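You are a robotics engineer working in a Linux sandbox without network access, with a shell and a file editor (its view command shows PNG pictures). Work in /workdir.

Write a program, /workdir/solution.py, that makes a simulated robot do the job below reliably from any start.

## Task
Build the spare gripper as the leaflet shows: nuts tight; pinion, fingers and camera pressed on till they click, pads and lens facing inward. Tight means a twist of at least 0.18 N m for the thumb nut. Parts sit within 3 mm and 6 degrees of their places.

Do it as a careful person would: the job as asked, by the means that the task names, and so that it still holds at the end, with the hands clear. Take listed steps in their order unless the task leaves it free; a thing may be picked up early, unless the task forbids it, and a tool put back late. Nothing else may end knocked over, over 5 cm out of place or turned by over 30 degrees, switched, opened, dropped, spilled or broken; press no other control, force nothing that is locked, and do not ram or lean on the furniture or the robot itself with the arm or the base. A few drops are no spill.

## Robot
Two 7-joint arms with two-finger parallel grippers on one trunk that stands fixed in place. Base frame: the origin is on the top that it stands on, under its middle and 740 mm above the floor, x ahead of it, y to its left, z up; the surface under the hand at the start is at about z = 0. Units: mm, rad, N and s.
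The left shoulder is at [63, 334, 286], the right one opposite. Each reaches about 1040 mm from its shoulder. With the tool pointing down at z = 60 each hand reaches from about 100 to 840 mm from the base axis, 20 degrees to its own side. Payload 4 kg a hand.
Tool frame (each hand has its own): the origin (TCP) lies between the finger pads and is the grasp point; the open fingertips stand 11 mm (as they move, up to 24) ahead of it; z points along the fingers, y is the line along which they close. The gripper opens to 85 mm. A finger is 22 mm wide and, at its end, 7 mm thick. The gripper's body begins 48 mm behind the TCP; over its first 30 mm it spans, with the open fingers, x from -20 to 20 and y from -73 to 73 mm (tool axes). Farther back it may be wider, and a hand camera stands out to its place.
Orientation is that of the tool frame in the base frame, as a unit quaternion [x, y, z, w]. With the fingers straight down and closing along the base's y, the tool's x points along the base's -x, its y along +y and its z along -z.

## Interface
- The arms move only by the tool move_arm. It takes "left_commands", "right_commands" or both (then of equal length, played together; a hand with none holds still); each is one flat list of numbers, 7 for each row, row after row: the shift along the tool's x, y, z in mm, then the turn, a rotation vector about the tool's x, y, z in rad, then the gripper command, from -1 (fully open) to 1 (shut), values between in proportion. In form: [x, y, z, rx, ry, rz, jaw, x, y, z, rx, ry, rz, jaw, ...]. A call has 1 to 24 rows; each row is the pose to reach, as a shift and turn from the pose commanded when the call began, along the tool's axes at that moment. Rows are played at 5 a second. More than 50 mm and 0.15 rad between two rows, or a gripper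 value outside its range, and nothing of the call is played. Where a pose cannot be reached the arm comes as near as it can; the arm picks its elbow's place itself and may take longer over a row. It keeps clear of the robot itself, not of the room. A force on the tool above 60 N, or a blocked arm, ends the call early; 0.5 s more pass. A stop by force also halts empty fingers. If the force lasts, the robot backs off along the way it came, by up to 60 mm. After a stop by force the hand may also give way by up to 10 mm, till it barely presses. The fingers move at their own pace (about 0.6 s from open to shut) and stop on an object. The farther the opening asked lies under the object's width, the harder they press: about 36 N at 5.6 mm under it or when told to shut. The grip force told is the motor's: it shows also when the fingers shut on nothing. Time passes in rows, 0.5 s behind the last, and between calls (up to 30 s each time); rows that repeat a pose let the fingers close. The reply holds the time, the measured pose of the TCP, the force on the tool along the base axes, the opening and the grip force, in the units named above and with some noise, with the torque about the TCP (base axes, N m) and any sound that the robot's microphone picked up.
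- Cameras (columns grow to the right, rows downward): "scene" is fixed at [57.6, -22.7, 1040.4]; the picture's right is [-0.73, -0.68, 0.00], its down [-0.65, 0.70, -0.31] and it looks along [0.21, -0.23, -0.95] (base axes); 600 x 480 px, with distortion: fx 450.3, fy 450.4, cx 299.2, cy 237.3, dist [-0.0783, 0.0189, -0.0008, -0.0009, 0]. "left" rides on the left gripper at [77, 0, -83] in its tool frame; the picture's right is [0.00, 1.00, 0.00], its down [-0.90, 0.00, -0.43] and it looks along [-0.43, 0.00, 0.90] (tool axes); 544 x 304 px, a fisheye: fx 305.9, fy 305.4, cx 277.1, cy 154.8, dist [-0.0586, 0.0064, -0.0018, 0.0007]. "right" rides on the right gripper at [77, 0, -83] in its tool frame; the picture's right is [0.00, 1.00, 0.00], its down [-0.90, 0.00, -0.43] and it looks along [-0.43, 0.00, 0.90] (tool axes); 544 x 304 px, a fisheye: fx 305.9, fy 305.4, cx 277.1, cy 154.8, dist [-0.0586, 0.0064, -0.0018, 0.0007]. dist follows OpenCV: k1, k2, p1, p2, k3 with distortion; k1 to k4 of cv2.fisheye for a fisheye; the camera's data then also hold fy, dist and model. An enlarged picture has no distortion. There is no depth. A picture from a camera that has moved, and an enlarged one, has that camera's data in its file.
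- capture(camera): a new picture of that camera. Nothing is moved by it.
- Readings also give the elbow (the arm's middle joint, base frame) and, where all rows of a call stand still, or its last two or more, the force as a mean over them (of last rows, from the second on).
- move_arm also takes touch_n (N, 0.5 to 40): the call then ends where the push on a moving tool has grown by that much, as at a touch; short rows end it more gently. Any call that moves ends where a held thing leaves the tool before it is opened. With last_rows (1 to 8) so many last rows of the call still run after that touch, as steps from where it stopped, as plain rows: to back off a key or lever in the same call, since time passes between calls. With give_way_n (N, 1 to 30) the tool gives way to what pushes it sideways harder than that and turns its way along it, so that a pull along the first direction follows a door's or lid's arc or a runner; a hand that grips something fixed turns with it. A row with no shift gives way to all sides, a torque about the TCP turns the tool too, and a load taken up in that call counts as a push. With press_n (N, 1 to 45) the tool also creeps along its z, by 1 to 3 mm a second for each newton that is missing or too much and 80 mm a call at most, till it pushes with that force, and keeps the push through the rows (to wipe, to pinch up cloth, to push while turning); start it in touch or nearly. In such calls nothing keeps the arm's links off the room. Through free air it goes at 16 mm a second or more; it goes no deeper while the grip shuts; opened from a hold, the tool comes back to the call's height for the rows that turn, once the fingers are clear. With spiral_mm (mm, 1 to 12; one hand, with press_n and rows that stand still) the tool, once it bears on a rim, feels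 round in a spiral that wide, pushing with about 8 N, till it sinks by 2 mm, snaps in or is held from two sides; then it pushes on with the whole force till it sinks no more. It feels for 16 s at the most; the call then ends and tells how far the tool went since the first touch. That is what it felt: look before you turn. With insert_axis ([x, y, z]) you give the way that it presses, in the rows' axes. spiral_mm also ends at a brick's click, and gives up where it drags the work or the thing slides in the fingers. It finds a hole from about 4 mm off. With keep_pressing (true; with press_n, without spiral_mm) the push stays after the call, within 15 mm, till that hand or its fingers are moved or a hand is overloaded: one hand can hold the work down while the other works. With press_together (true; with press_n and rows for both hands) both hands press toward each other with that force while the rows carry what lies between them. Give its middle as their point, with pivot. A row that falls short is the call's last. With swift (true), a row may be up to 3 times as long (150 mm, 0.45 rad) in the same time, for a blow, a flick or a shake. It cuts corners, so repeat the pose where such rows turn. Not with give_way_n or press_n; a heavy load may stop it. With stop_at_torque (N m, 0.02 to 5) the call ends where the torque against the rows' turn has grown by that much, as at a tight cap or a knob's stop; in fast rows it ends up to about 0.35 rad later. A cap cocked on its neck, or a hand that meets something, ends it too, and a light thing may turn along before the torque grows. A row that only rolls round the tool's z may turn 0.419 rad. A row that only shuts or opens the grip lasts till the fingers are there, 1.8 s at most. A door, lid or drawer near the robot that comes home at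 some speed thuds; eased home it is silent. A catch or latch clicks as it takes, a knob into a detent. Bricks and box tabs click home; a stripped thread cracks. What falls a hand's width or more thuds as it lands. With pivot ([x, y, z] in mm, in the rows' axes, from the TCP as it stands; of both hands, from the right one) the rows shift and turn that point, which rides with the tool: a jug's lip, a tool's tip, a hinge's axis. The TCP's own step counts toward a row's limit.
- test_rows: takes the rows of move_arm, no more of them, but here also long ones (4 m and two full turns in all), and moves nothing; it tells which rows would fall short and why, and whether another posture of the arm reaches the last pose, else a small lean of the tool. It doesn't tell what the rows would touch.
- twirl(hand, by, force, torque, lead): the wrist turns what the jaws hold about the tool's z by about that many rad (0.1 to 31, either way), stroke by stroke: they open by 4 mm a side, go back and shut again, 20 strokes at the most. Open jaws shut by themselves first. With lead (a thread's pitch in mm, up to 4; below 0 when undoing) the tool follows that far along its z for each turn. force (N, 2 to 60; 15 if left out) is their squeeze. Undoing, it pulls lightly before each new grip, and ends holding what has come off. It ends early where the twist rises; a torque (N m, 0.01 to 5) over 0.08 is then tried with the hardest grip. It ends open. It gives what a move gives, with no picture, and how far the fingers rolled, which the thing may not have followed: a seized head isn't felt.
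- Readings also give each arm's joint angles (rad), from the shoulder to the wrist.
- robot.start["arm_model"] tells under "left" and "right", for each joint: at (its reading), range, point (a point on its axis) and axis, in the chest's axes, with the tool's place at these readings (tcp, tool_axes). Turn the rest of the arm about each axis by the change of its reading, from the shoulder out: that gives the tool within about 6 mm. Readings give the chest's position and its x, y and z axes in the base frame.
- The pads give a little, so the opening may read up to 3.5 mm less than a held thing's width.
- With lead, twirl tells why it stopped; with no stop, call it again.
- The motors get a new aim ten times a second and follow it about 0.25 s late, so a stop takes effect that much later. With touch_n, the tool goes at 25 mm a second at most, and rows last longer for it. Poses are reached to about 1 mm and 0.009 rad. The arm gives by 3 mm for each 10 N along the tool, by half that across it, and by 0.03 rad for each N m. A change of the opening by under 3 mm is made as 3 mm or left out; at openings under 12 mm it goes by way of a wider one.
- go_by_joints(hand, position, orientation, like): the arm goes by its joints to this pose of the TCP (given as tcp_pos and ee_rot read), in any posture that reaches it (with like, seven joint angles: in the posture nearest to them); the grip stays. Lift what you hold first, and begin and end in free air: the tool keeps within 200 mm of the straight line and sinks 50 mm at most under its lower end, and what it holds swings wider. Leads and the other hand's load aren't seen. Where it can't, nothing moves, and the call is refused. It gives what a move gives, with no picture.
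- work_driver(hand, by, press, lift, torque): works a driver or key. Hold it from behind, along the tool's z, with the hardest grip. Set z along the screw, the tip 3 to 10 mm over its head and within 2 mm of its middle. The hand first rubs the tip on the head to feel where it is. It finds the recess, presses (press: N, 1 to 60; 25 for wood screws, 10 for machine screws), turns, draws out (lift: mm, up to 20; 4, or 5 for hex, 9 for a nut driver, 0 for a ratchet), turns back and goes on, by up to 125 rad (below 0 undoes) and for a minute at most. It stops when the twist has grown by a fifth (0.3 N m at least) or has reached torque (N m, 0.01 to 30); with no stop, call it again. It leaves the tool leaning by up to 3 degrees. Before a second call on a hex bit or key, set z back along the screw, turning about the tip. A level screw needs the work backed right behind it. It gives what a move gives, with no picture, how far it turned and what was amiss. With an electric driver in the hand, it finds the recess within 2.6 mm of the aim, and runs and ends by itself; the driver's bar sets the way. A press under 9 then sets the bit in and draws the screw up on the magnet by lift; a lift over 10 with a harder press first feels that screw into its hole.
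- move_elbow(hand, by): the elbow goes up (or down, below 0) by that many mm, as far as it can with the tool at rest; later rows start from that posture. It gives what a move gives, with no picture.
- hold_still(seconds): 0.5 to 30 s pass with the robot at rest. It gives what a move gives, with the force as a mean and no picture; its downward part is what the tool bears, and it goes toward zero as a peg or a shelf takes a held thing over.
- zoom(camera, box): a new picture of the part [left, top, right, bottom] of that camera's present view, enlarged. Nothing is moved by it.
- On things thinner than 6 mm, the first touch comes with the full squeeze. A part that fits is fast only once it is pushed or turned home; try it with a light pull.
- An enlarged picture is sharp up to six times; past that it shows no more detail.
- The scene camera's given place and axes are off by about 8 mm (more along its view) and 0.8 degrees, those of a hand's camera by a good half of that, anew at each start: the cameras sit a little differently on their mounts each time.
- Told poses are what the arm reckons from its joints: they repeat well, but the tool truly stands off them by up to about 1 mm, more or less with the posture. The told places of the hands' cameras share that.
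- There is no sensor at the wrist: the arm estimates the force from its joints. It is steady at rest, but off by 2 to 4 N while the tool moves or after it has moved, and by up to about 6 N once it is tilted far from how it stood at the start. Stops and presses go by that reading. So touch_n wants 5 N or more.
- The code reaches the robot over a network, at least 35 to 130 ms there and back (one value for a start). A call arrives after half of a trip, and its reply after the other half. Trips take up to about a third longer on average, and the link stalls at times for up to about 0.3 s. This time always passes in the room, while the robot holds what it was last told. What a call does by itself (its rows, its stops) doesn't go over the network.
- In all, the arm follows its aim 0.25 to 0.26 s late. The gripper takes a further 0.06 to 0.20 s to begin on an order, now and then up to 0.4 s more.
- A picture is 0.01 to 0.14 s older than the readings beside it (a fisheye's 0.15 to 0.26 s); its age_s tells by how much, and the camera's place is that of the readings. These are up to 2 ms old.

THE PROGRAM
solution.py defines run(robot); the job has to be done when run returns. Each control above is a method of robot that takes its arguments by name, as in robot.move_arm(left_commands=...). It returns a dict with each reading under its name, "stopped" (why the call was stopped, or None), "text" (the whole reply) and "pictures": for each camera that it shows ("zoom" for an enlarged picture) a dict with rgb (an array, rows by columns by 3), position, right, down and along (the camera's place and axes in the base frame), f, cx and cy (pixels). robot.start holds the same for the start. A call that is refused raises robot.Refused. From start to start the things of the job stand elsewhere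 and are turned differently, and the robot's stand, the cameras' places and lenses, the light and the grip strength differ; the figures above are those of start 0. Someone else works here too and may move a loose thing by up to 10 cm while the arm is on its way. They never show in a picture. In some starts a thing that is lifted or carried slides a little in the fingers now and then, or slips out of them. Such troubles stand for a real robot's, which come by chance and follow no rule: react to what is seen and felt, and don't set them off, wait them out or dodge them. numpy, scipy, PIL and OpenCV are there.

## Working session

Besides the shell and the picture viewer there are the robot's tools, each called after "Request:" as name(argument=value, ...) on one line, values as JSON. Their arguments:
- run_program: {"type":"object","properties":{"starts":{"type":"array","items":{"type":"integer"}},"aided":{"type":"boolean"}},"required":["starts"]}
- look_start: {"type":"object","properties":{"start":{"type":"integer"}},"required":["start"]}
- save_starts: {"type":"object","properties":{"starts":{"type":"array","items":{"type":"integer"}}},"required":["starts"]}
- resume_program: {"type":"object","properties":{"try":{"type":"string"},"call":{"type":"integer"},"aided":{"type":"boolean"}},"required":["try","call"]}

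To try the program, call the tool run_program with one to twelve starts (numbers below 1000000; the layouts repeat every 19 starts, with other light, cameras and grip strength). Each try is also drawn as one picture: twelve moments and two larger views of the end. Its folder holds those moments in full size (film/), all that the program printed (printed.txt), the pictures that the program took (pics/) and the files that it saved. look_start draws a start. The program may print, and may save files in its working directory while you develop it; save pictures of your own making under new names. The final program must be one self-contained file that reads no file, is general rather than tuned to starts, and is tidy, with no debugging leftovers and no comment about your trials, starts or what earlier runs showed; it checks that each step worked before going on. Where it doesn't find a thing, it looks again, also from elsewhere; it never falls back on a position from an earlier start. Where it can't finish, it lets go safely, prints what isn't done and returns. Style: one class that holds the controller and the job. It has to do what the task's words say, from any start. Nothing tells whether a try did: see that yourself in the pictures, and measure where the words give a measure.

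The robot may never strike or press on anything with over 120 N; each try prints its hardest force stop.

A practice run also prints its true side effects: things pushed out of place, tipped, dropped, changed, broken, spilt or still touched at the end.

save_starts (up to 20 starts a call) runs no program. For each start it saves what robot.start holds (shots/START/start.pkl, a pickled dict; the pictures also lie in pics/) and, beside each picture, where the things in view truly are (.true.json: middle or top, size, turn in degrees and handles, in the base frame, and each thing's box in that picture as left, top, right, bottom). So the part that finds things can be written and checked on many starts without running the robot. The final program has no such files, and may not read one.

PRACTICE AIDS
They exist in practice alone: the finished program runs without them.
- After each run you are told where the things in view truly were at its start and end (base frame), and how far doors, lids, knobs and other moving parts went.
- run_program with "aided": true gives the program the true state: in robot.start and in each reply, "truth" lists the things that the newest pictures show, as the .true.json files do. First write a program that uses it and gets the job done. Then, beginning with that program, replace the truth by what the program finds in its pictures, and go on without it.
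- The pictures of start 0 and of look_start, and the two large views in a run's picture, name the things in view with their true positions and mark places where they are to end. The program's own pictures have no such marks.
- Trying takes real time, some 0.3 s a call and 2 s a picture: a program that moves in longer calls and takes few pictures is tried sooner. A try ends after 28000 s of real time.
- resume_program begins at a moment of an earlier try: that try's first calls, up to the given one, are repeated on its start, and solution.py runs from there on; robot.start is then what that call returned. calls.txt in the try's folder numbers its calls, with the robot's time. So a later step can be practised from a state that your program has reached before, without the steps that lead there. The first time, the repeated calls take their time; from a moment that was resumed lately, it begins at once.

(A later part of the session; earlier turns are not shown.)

Request:
run_program(starts=[0,1,2,3,4,5,6,7,8,9,10,11], aided=true)

```text
start 0: the program ran to its end; ended at 2794 s after 1283 calls; force stops 0; side effects: none; picture: runs/044_start0/film.png
truly, at the start (base frame, mm): servo motor middle [138.0, -155.0, 26.0], turned -90.0 degrees; toothed rack middle [440.0, -404.0, 16.0], turned -98.0 degrees; toothed rack middle [387.0, -90.0, 20.0], turned 56.0 degrees; slotted cover middle [337.0, -360.0, 21.0], turned -90.0 degrees; camera bracket middle [257.0, -410.0, 47.0], turned -90.0 degrees; thumb nut middle [101.0, 81.0, 8.0], turned -44.0 degrees; gripper finger middle [191.0, -482.0, 13.0], turned -150.0 degrees; thumb nut middle [69.0, -137.0, 8.0], turned -160.0 degrees; gripper finger middle [265.0, -324.0, 16.0], turned 143.0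 degrees; brass pinion middle [378.0, 61.0, 9.0], turned 134.0 degrees; wrist camera middle [424.0, -261.0, 15.0], turned -161.0 degrees; gripper leaflet middle [586.0, -92.0, 133.0], turned -97.0 degrees; small peg board middle [262.0, 191.0, 79.0], turned 180.0 degrees; gripper housing middle [249.0, -170.0, 47.0], turned -90.0 degrees
truly, at the end (base frame, mm): toothed rack middle [245.0, -169.0, 78.0], turned 90.0 degrees; toothed rack middle [229.0, -171.0, 78.0], turned -90.0 degrees; slotted cover middle [237.0, -170.0, 75.0], turned -90.0 degrees; camera bracket middle [257.0, -410.0, 47.0], turned -90.0 degrees; thumb nut middle [259.0, -197.0, 85.0], turned 22.0 degrees; gripper finger middle [191.0, -482.0, 13.0], turned -150.0 degrees; thumb nut middle [237.0, -244.0, 85.0], turned -180.0 degrees; gripper finger middle [265.0, -324.0, 16.0], turned 143.0 degrees; wrist camera middle [424.0, -261.0, 15.0], turned -161.0 degrees; stand foot middle [246.0, 450.0, 21.0], turned -90.0 degrees; stand upright middle [260.0, 604.0, 13.0], turned -90.0 degrees; stand gusset middle [312.0, 715.0, 59.0], turned -90.0 degrees; stand leaflet middle [691.0, 450.0, 133.0], turned -90.0 degrees; hexagon plug middle [301.0, 298.0, 18.0], turned -90.0 degrees; stand upright middle [265.0, 663.0, 13.0], turned -90.0 degrees; hexagon plug middle [301.0, 238.0, 18.0], turned -90.0 degrees
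DROPPED first nut [-251 -135    8]/0 [43 46 26]/0
#275 first nut: dropped
#313 shove nut True
DROPPED first nut [26 23 85]/180 [42 51 26]/0
#342 first nut: dropped
DROPPED first nut [-4 63 50]/0
#416 first nut: dropped
#451 first nut: the hand met something on its way down to the nut
#725 second nut: no nut was found
#866 second nut: no nut was found
#1005 second nut: no nut was found
#1144 second nut: no nut was found
#1281 second nut: no nut was found

start 1: the program ran to its end; ended at 931 s after 476 calls; force stops 0; side effects: none; picture: runs/044_start1/film.png
truly, at the start (base frame, mm): servo motor middle [459.0, 106.0, 23.0], turned 30.0 degrees; toothed rack middle [406.0, -91.0, 20.0], turned -168.0 degrees; toothed rack middle [153.0, 181.0, 22.0], turned 135.0 degrees; slotted cover middle [337.0, -260.0, 21.0], turned -90.0 degrees; camera bracket middle [257.0, -310.0, 47.0], turned -90.0 degrees; thumb nut middle [418.0, 213.0, 8.0], turned -100.0 degrees; gripper finger middle [127.0, -128.0, 10.0], turned 131.0 degrees; thumb nut middle [275.0, 229.0, 8.0], turned -124.0 degrees; gripper finger middle [470.0, -200.0, 10.0], turned -169.0 degrees; brass pinion middle [363.0, 92.0, 11.0], turned 161.0 degrees; wrist camera middle [261.0, -240.0, 21.0], turned -129.0 degrees; gripper leaflet middle [650.0, -180.0, 133.0], turned -98.0 degrees; small peg board middle [262.0, 291.0, 79.0], turned 180.0 degrees; gripper housing middle [249.0, -70.0, 47.0], turned -90.0 degrees
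truly, at the end (base frame, mm): servo motor middle [237.0, -70.0, 47.0], turned 90.0 degrees; toothed rack middle [246.0, -70.0, 78.0], turned 90.0 degrees; toothed rack middle [228.0, -70.0, 78.0], turned -90.0 degrees; slotted cover middle [337.0, -260.0, 21.0], turned -90.0 degrees; camera bracket middle [257.0, -310.0, 47.0], turned -90.0 degrees; thumb nut middle [418.0, 213.0, 8.0], turned -100.0 degrees; gripper finger middle [127.0, -128.0, 10.0], turned 131.0 degrees; thumb nut middle [275.0, 229.0, 8.0], turned -124.0 degrees; gripper finger middle [470.0, -200.0, 10.0], turned -169.0 degrees; brass pinion middle [237.0, -70.0, 67.0], turned 154.0 degrees; wrist camera middle [261.0, -240.0, 21.0], turned -129.0 degrees; gripper housing middle [250.0, -70.0, 47.0], turned -90.0 degrees; gripper leaflet middle [650.0, -180.0, 133.0], turned -98.0 degrees; small peg board middle [262.0, 291.0, 79.0], turned 180.0 degrees
DROPPED first rack [ -2 113  22]/0 [-251  -84   23]/0
#163 first rack: dropped
DROPPED first rack [ -2 113  22]/0 [-32  56  34]/0
#212 first rack: dropped
DROPPED first rack [ -2 113  22]/0 [-34 -87  10]/141
#256 first rack: dropped
DROPPED second rack [ -24 -158    7]/130 [ 0 -9 78]/0
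#378 second rack: dropped
all recovered

start 2: the program ran to its end; ended at 1974 s after 1066 calls; force stops 0; side effects: none; picture: runs/044_start2/film.png
truly, at the start (base frame, mm): servo motor middle [100.0, -232.0, 23.0], turned 147.0 degrees; toothed rack middle [316.0, 107.0, 16.0], turned 91.0 degrees; toothed rack middle [218.0, 174.0, 16.0], turned -96.0 degrees; slotted cover middle [422.0, -158.0, 21.0], turned -45.0 degrees; camera bracket middle [401.0, -250.0, 47.0], turned -45.0 degrees; thumb nut middle [150.0, -182.0, 8.0], turned 61.0 degrees; gripper finger middle [322.0, -285.0, 16.0], turned -3.0 degrees; thumb nut middle [10.0, 146.0, 8.0], turned -11.0 degrees; gripper finger middle [465.0, -85.0, 10.0], turned 176.0 degrees; brass pinion middle [289.0, 19.0, 11.0], turned -20.0 degrees; wrist camera middle [506.0, -276.0, 15.0], turned 175.0 degrees; gripper leaflet middle [474.0, 189.0, 133.0], turned -49.0 degrees; gripper housing middle [226.0, -85.0, 47.0], turned -45.0 degrees
truly, at the end (base frame, mm): toothed rack middle [224.0, -89.0, 78.0], turned 135.0 degrees; toothed rack middle [212.0, -101.0, 78.0], turned -45.0 degrees; slotted cover middle [217.0, -94.0, 75.0], turned -45.0 degrees; camera bracket middle [401.0, -250.0, 47.0], turned -45.0 degrees; thumb nut middle [269.0, -146.0, 85.0], turned 14.0 degrees; gripper finger middle [242.0, -118.0, 112.0], turned 135.0 degrees; thumb nut middle [165.0, -42.0, 85.0], turned -48.0 degrees; gripper finger middle [194.0, -71.0, 112.0], turned -45.0 degrees; wrist camera middle [506.0, -276.0, 15.0], turned 175.0 degrees; gripper housing middle [226.0, -85.0, 47.0], turned -45.0 degrees; stand leaflet middle [100.0, 665.0, 133.0], turned -45.0 degrees
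DROPPED first finger [ 16 105  16]/92 [169 182  10]/92
#614 first finger: dropped
DROPPED first finger [ 16 105  16]/92 [-85 -82  16]/92
#696 first finger: dropped
DROPPED first finger [-40 168   8]/105 [-85 -82  16]/92
#772 first finger: dropped
DROPPED second finger [ 28  25 111]/0 [-32   0 112]/0
#1003 second finger: dropped
all recovered

start 3: the program ran to its end; ended at 2181 s after 1096 calls; force stops 0; side effects: none; picture: runs/044_start3/film.png
truly, at the start (base frame, mm): servo motor middle [403.0, -278.0, 23.0], turned 96.0 degrees; toothed rack middle [-26.0, -158.0, 16.0], turned -25.0 degrees; toothed rack middle [360.0, -471.0, 19.0], turned -27.0 degrees; slotted cover middle [287.0, -610.0, 21.0], turned -90.0 degrees; camera bracket middle [207.0, -660.0, 47.0], turned -90.0 degrees; thumb nut middle [-29.0, -322.0, 8.0], turned -178.0 degrees; gripper finger middle [282.0, -732.0, 10.0], turned -133.0 degrees; thumb nut middle [262.0, -240.0, 14.0], turned 172.0 degrees; gripper finger middle [306.0, -342.0, 16.0], turned -121.0 degrees; brass pinion middle [332.0, -402.0, 8.0], turned 150.0 degrees; wrist camera middle [433.0, -608.0, 15.0], turned 49.0 degrees; small peg board middle [212.0, -59.0, 79.0], turned 180.0 degrees; stand leaflet middle [641.0, 200.0, 133.0], turned -90.0 degrees; hexagon plug middle [251.0, -12.0, 18.0], turned -90.0 degrees; hexagon plug middle [251.0, 48.0, 18.0], turned -90.0 degrees; gripper leaflet middle [564.0, -320.0, 133.0], turned -84.0 degrees
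truly, at the end (base frame, mm): servo motor middle [187.0, -420.0, 47.0], turned 90.0 degrees; toothed rack middle [178.0, -419.0, 78.0], turned -90.0 degrees; toothed rack middle [195.0, -419.0, 78.0], turned 90.0 degrees; slotted cover middle [186.0, -420.0, 75.0], turned -90.0 degrees; camera bracket middle [247.0, -420.0, 59.0], turned 90.0 degrees; thumb nut middle [187.0, -494.0, 85.0], turned -144.0 degrees; gripper finger middle [187.0, -453.0, 112.0], turned 90.0 degrees; thumb nut middle [187.0, -346.0, 85.0], turned 152.0 degrees; gripper finger middle [186.0, -386.0, 112.0], turned -90.0 degrees; wrist camera middle [244.0, -420.0, 101.0], turned -90.0 degrees; gripper housing middle [199.0, -420.0, 47.0], turned -90.0 degrees; small peg board middle [212.0, -59.0, 79.0], turned 180.0 degrees; gripper leaflet middle [564.0, -320.0, 133.0], turned -84.0 degrees; hexagon plug middle [251.0, -12.0, 18.0], turned -90.0 degrees; stand gusset middle [262.0, 465.0, 59.0], turned -90.0 degrees; hexagon plug middle [161.0, -12.0, 18.0], turned -90.0 degrees
DROPPED bracket [83 87 19]/105
#795 bracket: dropped
DROPPED bracket [ 6 34 56]/0
#866 bracket: dropped
DROPPED bracket [51 73 22]/90
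#910 bracket: dropped
DROPPED camera [49 51 33]/0
#990 camera: dropped
#1024 shove camera True
all recovered

start 4: the program ran to its end; ended at 860 s after 441 calls; force stops 0; side effects: none; picture: runs/044_start4/film.png
truly, at the start (base frame, mm): servo motor middle [405.0, 196.0, 15.0], turned 104.0 degrees; toothed rack middle [167.0, 113.0, 20.0], turned 28.0 degrees; toothed rack middle [457.0, -151.0, 16.0], turned 137.0 degrees; slotted cover middle [326.0, -270.0, 21.0], turned -91.0 degrees; camera bracket middle [257.0, -310.0, 47.0], turned -90.0 degrees; thumb nut middle [469.0, 84.0, 8.0], turned -121.0 degrees; gripper finger middle [359.0, -52.0, 16.0], turned -57.0 degrees; thumb nut middle [143.0, 223.0, 8.0], turned 28.0 degrees; gripper finger middle [162.0, 27.0, 16.0], turned 137.0 degrees; brass pinion middle [305.0, 211.0, 11.0], turned -178.0 degrees; wrist camera middle [99.0, -96.0, 15.0], turned -26.0 degrees; small peg board middle [262.0, 291.0, 79.0], turned 180.0 degrees; gripper leaflet middle [669.0, -88.0, 133.0], turned -92.0 degrees; gripper housing middle [249.0, -70.0, 47.0], turned -90.0 degrees; hexagon plug middle [301.0, 338.0, 18.0], turned -90.0 degrees; hexagon plug middle [301.0, 398.0, 18.0], turned -90.0 degrees
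truly, at the end (base frame, mm): servo motor middle [237.0, -70.0, 47.0], turned 90.0 degrees; toothed rack middle [229.0, -70.0, 78.0], turned -90.0 degrees; toothed rack middle [245.0, -69.0, 78.0], turned 90.0 degrees; slotted cover middle [236.0, -70.0, 75.0], turned -90.0 degrees; camera bracket middle [257.0, -310.0, 47.0], turned -90.0 degrees; thumb nut middle [272.0, -84.0, 31.0], turned -62.0 degrees; gripper finger middle [359.0, -52.0, 16.0], turned -57.0 degrees; thumb nut middle [143.0, 223.0, 8.0], turned 28.0 degrees; gripper finger middle [162.0, 27.0, 16.0], turned 137.0 degrees; brass pinion middle [237.0, -70.0, 67.0], turned 173.0 degrees; wrist camera middle [99.0, -96.0, 15.0], turned -26.0 degrees; gripper housing middle [250.0, -70.0, 47.0], turned -90.0 degrees; gripper leaflet middle [669.0, -88.0, 133.0], turned -92.0 degrees; small peg board middle [262.0, 291.0, 79.0], turned 180.0 degrees; stand foot middle [246.0, 550.0, 21.0], turned -90.0 degrees; hexagon plug middle [211.0, 398.0, 18.0], turned -90.0 degrees
#83 motor: the left arm did not come to its posture (stopped: stopped (left hand): the held thing left the tool; the commanded pose is now the measured one)
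#268 cover: the left arm did not come to its posture (stopped: stopped (left hand): the held thing left the tool; the commanded pose is now the measured one)
DROPPED first nut [14 35 31]/91 [-293  -94    8]/4
#354 first nut: dropped
#387 shove nut True
#415 shove nut False
#415 first nut: no way to grip the nut
#439 shove nut False
#439 first nut: no way to grip the nut

start 5: the program ran to its end; ended at 963 s after 488 calls; force stops 0; side effects: none; picture: runs/044_start5/film.png
truly, at the start (base frame, mm): servo motor middle [225.0, -158.0, 29.0], turned -106.0 degrees; toothed rack middle [381.0, -181.0, 16.0], turned -80.0 degrees; toothed rack middle [359.0, -470.0, 17.0], turned -45.0 degrees; slotted cover middle [267.0, -669.0, 21.0], turned -98.0 degrees; camera bracket middle [207.0, -710.0, 47.0], turned -90.0 degrees; thumb nut middle [378.0, -322.0, 8.0], turned -86.0 degrees; gripper finger middle [-4.0, -667.0, 10.0], turned -7.0 degrees; thumb nut middle [22.0, -503.0, 8.0], turned -150.0 degrees; gripper finger middle [172.0, -303.0, 16.0], turned 154.0 degrees; brass pinion middle [59.0, -413.0, 5.0], turned -27.0 degrees; wrist camera middle [376.0, -590.0, 15.0], turned -91.0 degrees; stand leaflet middle [641.0, 150.0, 133.0], turned -90.0 degrees; small peg board middle [212.0, -109.0, 79.0], turned 180.0 degrees; hexagon plug middle [251.0, -62.0, 18.0], turned -90.0 degrees; hexagon plug middle [251.0, -2.0, 18.0], turned -90.0 degrees; gripper housing middle [199.0, -470.0, 47.0], turned -90.0 degrees
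truly, at the end (base frame, mm): servo motor middle [187.0, -470.0, 47.0], turned 90.0 degrees; toothed rack middle [196.0, -470.0, 78.0], turned 90.0 degrees; toothed rack middle [179.0, -470.0, 78.0], turned -90.0 degrees; slotted cover middle [267.0, -669.0, 21.0], turned -98.0 degrees; camera bracket middle [207.0, -710.0, 47.0], turned -90.0 degrees; thumb nut middle [378.0, -322.0, 8.0], turned -86.0 degrees; gripper finger middle [-4.0, -667.0, 10.0], turned -7.0 degrees; thumb nut middle [22.0, -503.0, 8.0], turned -150.0 degrees; gripper finger middle [172.0, -303.0, 16.0], turned 154.0 degrees; brass pinion middle [187.0, -470.0, 67.0], turned -25.0 degrees; wrist camera middle [376.0, -590.0, 15.0], turned -91.0 degrees; gripper housing middle [200.0, -470.0, 47.0], turned -90.0 degrees; gripper leaflet middle [590.0, -429.0, 133.0], turned -106.0 degrees; small peg board middle [212.0, -109.0, 79.0], turned 180.0 degrees; stand upright middle [215.0, 363.0, 13.0], turned -90.0 degrees; stand upright middle [210.0, 304.0, 13.0], turned -90.0 degrees
DROPPED first rack [-45 -29  61]/53 [  0 172  17]/14
#173 first rack: dropped
DROPPED first rack [ 37 121  22]/0 [ -1 174  17]/13
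#217 first rack: dropped
DROPPED first rack [ 37 121  22]/0 [14 25 88]/0
#265 first rack: dropped
DROPPED second rack [-16 124  13]/130 [ 0 -8 78]/0
#344 second rack: dropped
all recovered

start 6: the program ran to its end; ended at 984 s after 430 calls; force stops 0; side effects: none; picture: runs/044_start6/film.png
truly, at the start (base frame, mm): servo motor middle [98.0, -124.0, 27.0], turned -4.0 degrees; toothed rack middle [404.0, 22.0, 16.0], turned -5.0 degrees; toothed rack middle [25.0, -214.0, 16.0], turned 98.0 degrees; slotted cover middle [423.0, -176.0, 21.0], turned -45.0 degrees; camera bracket middle [401.0, -250.0, 47.0], turned -45.0 degrees; thumb nut middle [252.0, 126.0, 8.0], turned 52.0 degrees; gripper finger middle [379.0, -372.0, 14.0], turned 6.0 degrees; thumb nut middle [113.0, -3.0, 14.0], turned -54.0 degrees; gripper finger middle [304.0, 0.0, 16.0], turned 68.0 degrees; brass pinion middle [102.0, 136.0, 11.0], turned -158.0 degrees; wrist camera middle [256.0, -294.0, 15.0], turned -159.0 degrees; gripper leaflet middle [599.0, 92.0, 133.0], turned -34.0 degrees; gripper housing middle [226.0, -85.0, 47.0], turned -45.0 degrees
truly, at the end (base frame, mm): servo motor middle [206.0, -103.0, 78.0], turned -16.0 degrees; toothed rack middle [404.0, 22.0, 16.0], turned -5.0 degrees; toothed rack middle [25.0, -214.0, 16.0], turned 98.0 degrees; slotted cover middle [423.0, -176.0, 21.0], turned -45.0 degrees; camera bracket middle [401.0, -250.0, 47.0], turned -45.0 degrees; thumb nut middle [252.0, 126.0, 8.0], turned 52.0 degrees; gripper finger middle [379.0, -372.0, 14.0], turned 6.0 degrees; thumb nut middle [113.0, -3.0, 14.0], turned -54.0 degrees; gripper finger middle [304.0, 0.0, 16.0], turned 68.0 degrees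; brass pinion middle [102.0, 136.0, 11.0], turned -158.0 degrees; wrist camera middle [256.0, -294.0, 15.0], turned -159.0 degrees; small peg board middle [-20.0, 179.0, 79.0], turned -135.0 degrees; gripper leaflet middle [599.0, 92.0, 133.0], turned -34.0 degrees; hexagon plug middle [-26.0, 240.0, 18.0], turned -45.0 degrees; hexagon plug middle [-69.0, 282.0, 18.0], turned -45.0 degrees; gripper housing middle [226.0, -85.0, 47.0], turned -45.0 degrees
DROPPED motor [ -1 -14  79]/47
#114 motor: dropped
#273 motor: no motor was found
#428 motor: no motor was found

start 7: the program ran to its end; ended at 670 s after 339 calls; force stops 0; side effects: none; picture: runs/044_start7/film.png
truly, at the start (base frame, mm): servo motor middle [317.0, -442.0, 29.0], turned 40.0 degrees; toothed rack middle [364.0, -247.0, 16.0], turned 148.0 degrees; toothed rack middle [225.0, -258.0, 22.0], turned -118.0 degrees; slotted cover middle [284.0, -625.0, 21.0], turned -89.0 degrees; camera bracket middle [207.0, -660.0, 47.0], turned -90.0 degrees; thumb nut middle [107.0, -229.0, 14.0], turned 151.0 degrees; gripper finger middle [3.0, -472.0, 10.0], turned 2.0 degrees; thumb nut middle [429.0, -118.0, 8.0], turned 94.0 degrees; gripper finger middle [370.0, -585.0, 10.0], turned 126.0 degrees; brass pinion middle [378.0, -450.0, 5.0], turned -160.0 degrees; wrist camera middle [195.0, -776.0, 15.0], turned -124.0 degrees; small peg board middle [212.0, -59.0, 79.0], turned 180.0 degrees; gripper housing middle [199.0, -420.0, 47.0], turned -90.0 degrees; hexagon plug middle [251.0, -12.0, 18.0], turned -90.0 degrees; hexagon plug middle [251.0, 48.0, 18.0], turned -90.0 degrees; stand leaflet middle [641.0, 200.0, 133.0], turned -90.0 degrees
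truly, at the end (base frame, mm): servo motor middle [187.0, -420.0, 47.0], turned -90.0 degrees; toothed rack middle [178.0, -420.0, 78.0], turned -90.0 degrees; toothed rack middle [195.0, -419.0, 78.0], turned 90.0 degrees; slotted cover middle [242.0, -515.0, 28.0], turned -106.0 degrees; camera bracket middle [207.0, -660.0, 47.0], turned -90.0 degrees; thumb nut middle [107.0, -229.0, 14.0], turned 151.0 degrees; gripper finger middle [3.0, -472.0, 10.0], turned 2.0 degrees; thumb nut middle [429.0, -118.0, 8.0], turned 94.0 degrees; gripper finger middle [370.0, -585.0, 10.0], turned 126.0 degrees; brass pinion middle [187.0, -420.0, 67.0], turned -171.0 degrees; wrist camera middle [195.0, -776.0, 15.0], turned -124.0 degrees; gripper leaflet middle [535.0, -546.0, 133.0], turned -84.0 degrees; gripper housing middle [199.0, -420.0, 47.0], turned -90.0 degrees; stand gusset middle [262.0, 465.0, 59.0], turned -90.0 degrees; stand upright middle [210.0, 354.0, 13.0], turned -90.0 degrees; stand upright middle [215.0, 413.0, 13.0], turned -90.0 degrees
#157 first rack: the rack is not where it was
DROPPED cover [72 62 31]/14
#276 cover: dropped
#308 shove cover True
#323 shove cover True
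#329 cover: zero-size array to reduction operation maximum which has no identity
NOT A RUNTIME ERROR
#337 cover: zero-size array to reduction operation maximum which has no identity
NOT A RUNTIME ERROR

start 8: the program ran to its end; ended at 979 s after 436 calls; force stops 0; side effects: none; picture: runs/044_start8/film.png
truly, at the start (base frame, mm): servo motor middle [436.0, 28.0, 23.0], turned 92.0 degrees; toothed rack middle [411.0, -234.0, 16.0], turned -66.0 degrees; toothed rack middle [350.0, -46.0, 22.0], turned 88.0 degrees; slotted cover middle [324.0, -274.0, 21.0], turned -91.0 degrees; camera bracket middle [257.0, -310.0, 47.0], turned -90.0 degrees; thumb nut middle [412.0, -47.0, 8.0], turned -117.0 degrees; gripper finger middle [67.0, -213.0, 10.0], turned 167.0 degrees; thumb nut middle [143.0, 57.0, 11.0], turned 125.0 degrees; gripper finger middle [41.0, -109.0, 10.0], turned -24.0 degrees; brass pinion middle [175.0, 223.0, 10.0], turned -5.0 degrees; wrist camera middle [121.0, -162.0, 15.0], turned -64.0 degrees; gripper leaflet middle [594.0, 23.0, 133.0], turned -98.0 degrees; gripper housing middle [249.0, -70.0, 47.0], turned -90.0 degrees
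truly, at the end (base frame, mm): servo motor middle [237.0, -70.0, 47.0], turned 90.0 degrees; toothed rack middle [411.0, -234.0, 16.0], turned -66.0 degrees; toothed rack middle [229.0, -69.0, 78.0], turned -90.0 degrees; slotted cover middle [324.0, -274.0, 21.0], turned -91.0 degrees; camera bracket middle [257.0, -310.0, 47.0], turned -90.0 degrees; thumb nut middle [412.0, -47.0, 8.0], turned -117.0 degrees; gripper finger middle [67.0, -213.0, 10.0], turned 167.0 degrees; thumb nut middle [143.0, 57.0, 11.0], turned 125.0 degrees; gripper finger middle [41.0, -109.0, 10.0], turned -24.0 degrees; brass pinion middle [237.0, -70.0, 67.0], turned 137.0 degrees; wrist camera middle [121.0, -162.0, 15.0], turned -64.0 degrees; gripper housing middle [250.0, -70.0, 47.0], turned -90.0 degrees; gripper leaflet middle [594.0, 23.0, 133.0], turned -98.0 degrees; small peg board middle [262.0, 291.0, 79.0], turned 180.0 degrees; stand foot middle [246.0, 550.0, 21.0], turned -90.0 degrees; hexagon plug middle [211.0, 398.0, 18.0], turned -90.0 degrees
DROPPED pinion [-72 -13  83]/43
#160 pinion: dropped
DROPPED pinion [ -2 -37  25]/18
#204 pinion: dropped
DROPPED pinion [ 72 -14  83]/39
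#252 pinion: dropped
DROPPED first rack [165 173  16]/0 [43 53 40]/70
#345 first rack: dropped
all recovered

start 9: the program ran to its end; ended at 2120 s after 1066 calls; force stops 0; side effects: none; picture: runs/044_start9/film.png
truly, at the start (base frame, mm): servo motor middle [256.0, 198.0, 23.0], turned -152.0 degrees; toothed rack middle [457.0, 13.0, 16.0], turned -40.0 degrees; toothed rack middle [155.0, 206.0, 19.0], turned 106.0 degrees; slotted cover middle [422.0, -158.0, 21.0], turned -45.0 degrees; camera bracket middle [401.0, -250.0, 47.0], turned -45.0 degrees; thumb nut middle [91.0, -161.0, 8.0], turned -52.0 degrees; gripper finger middle [339.0, 47.0, 10.0], turned -113.0 degrees; thumb nut middle [98.0, 38.0, 14.0], turned 46.0 degrees; gripper finger middle [545.0, -97.0, 10.0], turned 50.0 degrees; brass pinion middle [-28.0, 87.0, 8.0], turned -69.0 degrees; wrist camera middle [527.0, -279.0, 15.0], turned -48.0 degrees; gripper leaflet middle [476.0, 211.0, 133.0], turned -41.0 degrees; gripper housing middle [226.0, -85.0, 47.0], turned -45.0 degrees
truly, at the end (base frame, mm): servo motor middle [217.0, -93.0, 47.0], turned 135.0 degrees; toothed rack middle [211.0, -100.0, 78.0], turned -45.0 degrees; slotted cover middle [217.0, -94.0, 75.0], turned -45.0 degrees; camera bracket middle [259.0, -52.0, 59.0], turned -45.0 degrees; thumb nut middle [269.0, -146.0, 85.0], turned -73.0 degrees; gripper finger middle [241.0, -117.0, 112.0], turned 135.0 degrees; thumb nut middle [165.0, -42.0, 85.0], turned 15.0 degrees; gripper finger middle [193.0, -71.0, 112.0], turned -45.0 degrees; wrist camera middle [257.0, -53.0, 101.0], turned -45.0 degrees; stand leaflet middle [100.0, 665.0, 133.0], turned -45.0 degrees
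DROPPED camera [-151  118   25]/90
#732 camera: dropped
DROPPED camera [-148   40   21]/90
#814 camera: dropped
DROPPED camera [-90 128  21]/180
#963 camera: dropped
#1066 The gripper is built.

start 10: the program ran to its end; ended at 2431 s after 1164 calls; force stops 0; side effects: none; picture: runs/044_start10/film.png
truly, at the start (base frame, mm): servo motor middle [256.0, 54.0, 23.0], turned -147.0 degrees; toothed rack middle [24.0, -101.0, 21.0], turned 37.0 degrees; toothed rack middle [133.0, 122.0, 22.0], turned 51.0 degrees; slotted cover middle [434.0, -236.0, 21.0], turned -45.0 degrees; camera bracket middle [401.0, -320.0, 47.0], turned -45.0 degrees; thumb nut middle [-32.0, -197.0, 8.0], turned -104.0 degrees; gripper finger middle [200.0, -263.0, 16.0], turned 4.0 degrees; thumb nut middle [62.0, -242.0, 8.0], turned -139.0 degrees; gripper finger middle [361.0, -367.0, 16.0], turned 89.0 degrees; brass pinion middle [-66.0, -58.0, 5.0], turned 69.0 degrees; wrist camera middle [309.0, -98.0, 21.0], turned -84.0 degrees; gripper leaflet middle [445.0, 88.0, 133.0], turned -42.0 degrees; gripper housing middle [226.0, -156.0, 47.0], turned -45.0 degrees
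truly, at the end (base frame, mm): servo motor middle [217.0, -165.0, 47.0], turned 135.0 degrees; toothed rack middle [211.0, -170.0, 78.0], turned -45.0 degrees; toothed rack middle [223.0, -159.0, 78.0], turned 135.0 degrees; slotted cover middle [218.0, -165.0, 75.0], turned -45.0 degrees; camera bracket middle [401.0, -320.0, 47.0], turned -45.0 degrees; thumb nut middle [269.0, -217.0, 85.0], turned -134.0 degrees; gripper finger middle [231.0, -125.0, 32.0], turned -127.0 degrees; thumb nut middle [165.0, -112.0, 85.0], turned -165.0 degrees; gripper finger middle [193.0, -140.0, 112.0], turned -45.0 degrees; wrist camera middle [309.0, -98.0, 21.0], turned -84.0 degrees; gripper housing middle [226.0, -156.0, 47.0], turned -45.0 degrees; gripper leaflet middle [445.0, 88.0, 133.0], turned -42.0 degrees; small peg board middle [-20.0, 108.0, 79.0], turned -135.0 degrees; stand leaflet middle [100.0, 594.0, 133.0], turned -45.0 degrees; hexagon plug middle [-26.0, 169.0, 18.0], turned -45.0 degrees; hexagon plug middle [-90.0, 105.0, 18.0], turned -45.0 degrees
DROPPED first finger [   1 -122   11]/92 [245 -41  16]/92
#563 first finger: dropped
DROPPED first finger [   1 -122   11]/92 [ 43 -46  30]/88
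#652 first finger: dropped
#697 shove finger True
DROPPED first finger [-33 -47  27]/105 [ 47 -76  17]/92
#726 first finger: dropped
#772 shove finger True
#821 shove finger True
#873 shove finger True
#977 shove finger True
DROPPED second finger [-19  38  33]/92 [-35   1 113]/0
#1109 second finger: dropped
#1138 shove finger False
#1138 second finger: no way to grip the finger
#1162 shove finger False
#1162 second finger: no way to grip the finger

start 11: the program ran to its end; ended at 979 s after 446 calls; force stops 0; side effects: none; picture: runs/044_start11/film.png
truly, at the start (base frame, mm): servo motor middle [172.0, -207.0, 27.0], turned -147.0 degrees; toothed rack middle [10.0, -216.0, 16.0], turned 132.0 degrees; toothed rack middle [271.0, -222.0, 20.0], turned -173.0 degrees; slotted cover middle [287.0, -710.0, 21.0], turned -90.0 degrees; camera bracket middle [207.0, -760.0, 47.0], turned -90.0 degrees; thumb nut middle [43.0, -435.0, 8.0], turned 123.0 degrees; gripper finger middle [31.0, -557.0, 10.0], turned -90.0 degrees; thumb nut middle [-32.0, -459.0, 8.0], turned 100.0 degrees; gripper finger middle [321.0, -551.0, 15.0], turned 95.0 degrees; brass pinion middle [387.0, -425.0, 5.0], turned 113.0 degrees; wrist camera middle [334.0, -480.0, 19.0], turned 130.0 degrees; gripper housing middle [199.0, -520.0, 47.0], turned -90.0 degrees; stand leaflet middle [641.0, 100.0, 133.0], turned -90.0 degrees; small peg board middle [212.0, -159.0, 79.0], turned 180.0 degrees; hexagon plug middle [251.0, -52.0, 18.0], turned -90.0 degrees; hexagon plug middle [251.0, -112.0, 18.0], turned -90.0 degrees
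truly, at the end (base frame, mm): servo motor middle [187.0, -520.0, 47.0], turned 90.0 degrees; toothed rack middle [179.0, -520.0, 78.0], turned -90.0 degrees; toothed rack middle [271.0, -222.0, 20.0], turned -173.0 degrees; slotted cover middle [287.0, -710.0, 21.0], turned -90.0 degrees; camera bracket middle [207.0, -760.0, 47.0], turned -90.0 degrees; thumb nut middle [43.0, -435.0, 8.0], turned 123.0 degrees; gripper finger middle [31.0, -557.0, 10.0], turned -90.0 degrees; thumb nut middle [-32.0, -459.0, 8.0], turned 100.0 degrees; gripper finger middle [321.0, -551.0, 15.0], turned 95.0 degrees; brass pinion middle [187.0, -520.0, 67.0], turned -7.0 degrees; wrist camera middle [334.0, -480.0, 19.0], turned 130.0 degrees; gripper housing middle [200.0, -520.0, 47.0], turned -90.0 degrees; small peg board middle [212.0, -159.0, 79.0], turned 180.0 degrees; hexagon plug middle [251.0, -112.0, 18.0], turned -90.0 degrees; hexagon plug middle [161.0, -112.0, 18.0], turned -90.0 degrees; stand gusset middle [262.0, 365.0, 59.0], turned -90.0 degrees
DROPPED pinion [-66 -15  78]/0
#157 pinion: dropped
DROPPED pinion [45 -7 77]/12
#201 pinion: dropped
DROPPED pinion [-42  44  24]/180
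#245 pinion: dropped
#279 shove pinion True
#295 pinion: the pinion did not come up with the hand
DROPPED first rack [ 16 -14  88]/2 [-298   84   21]/16
#394 first rack: dropped
all recovered
```

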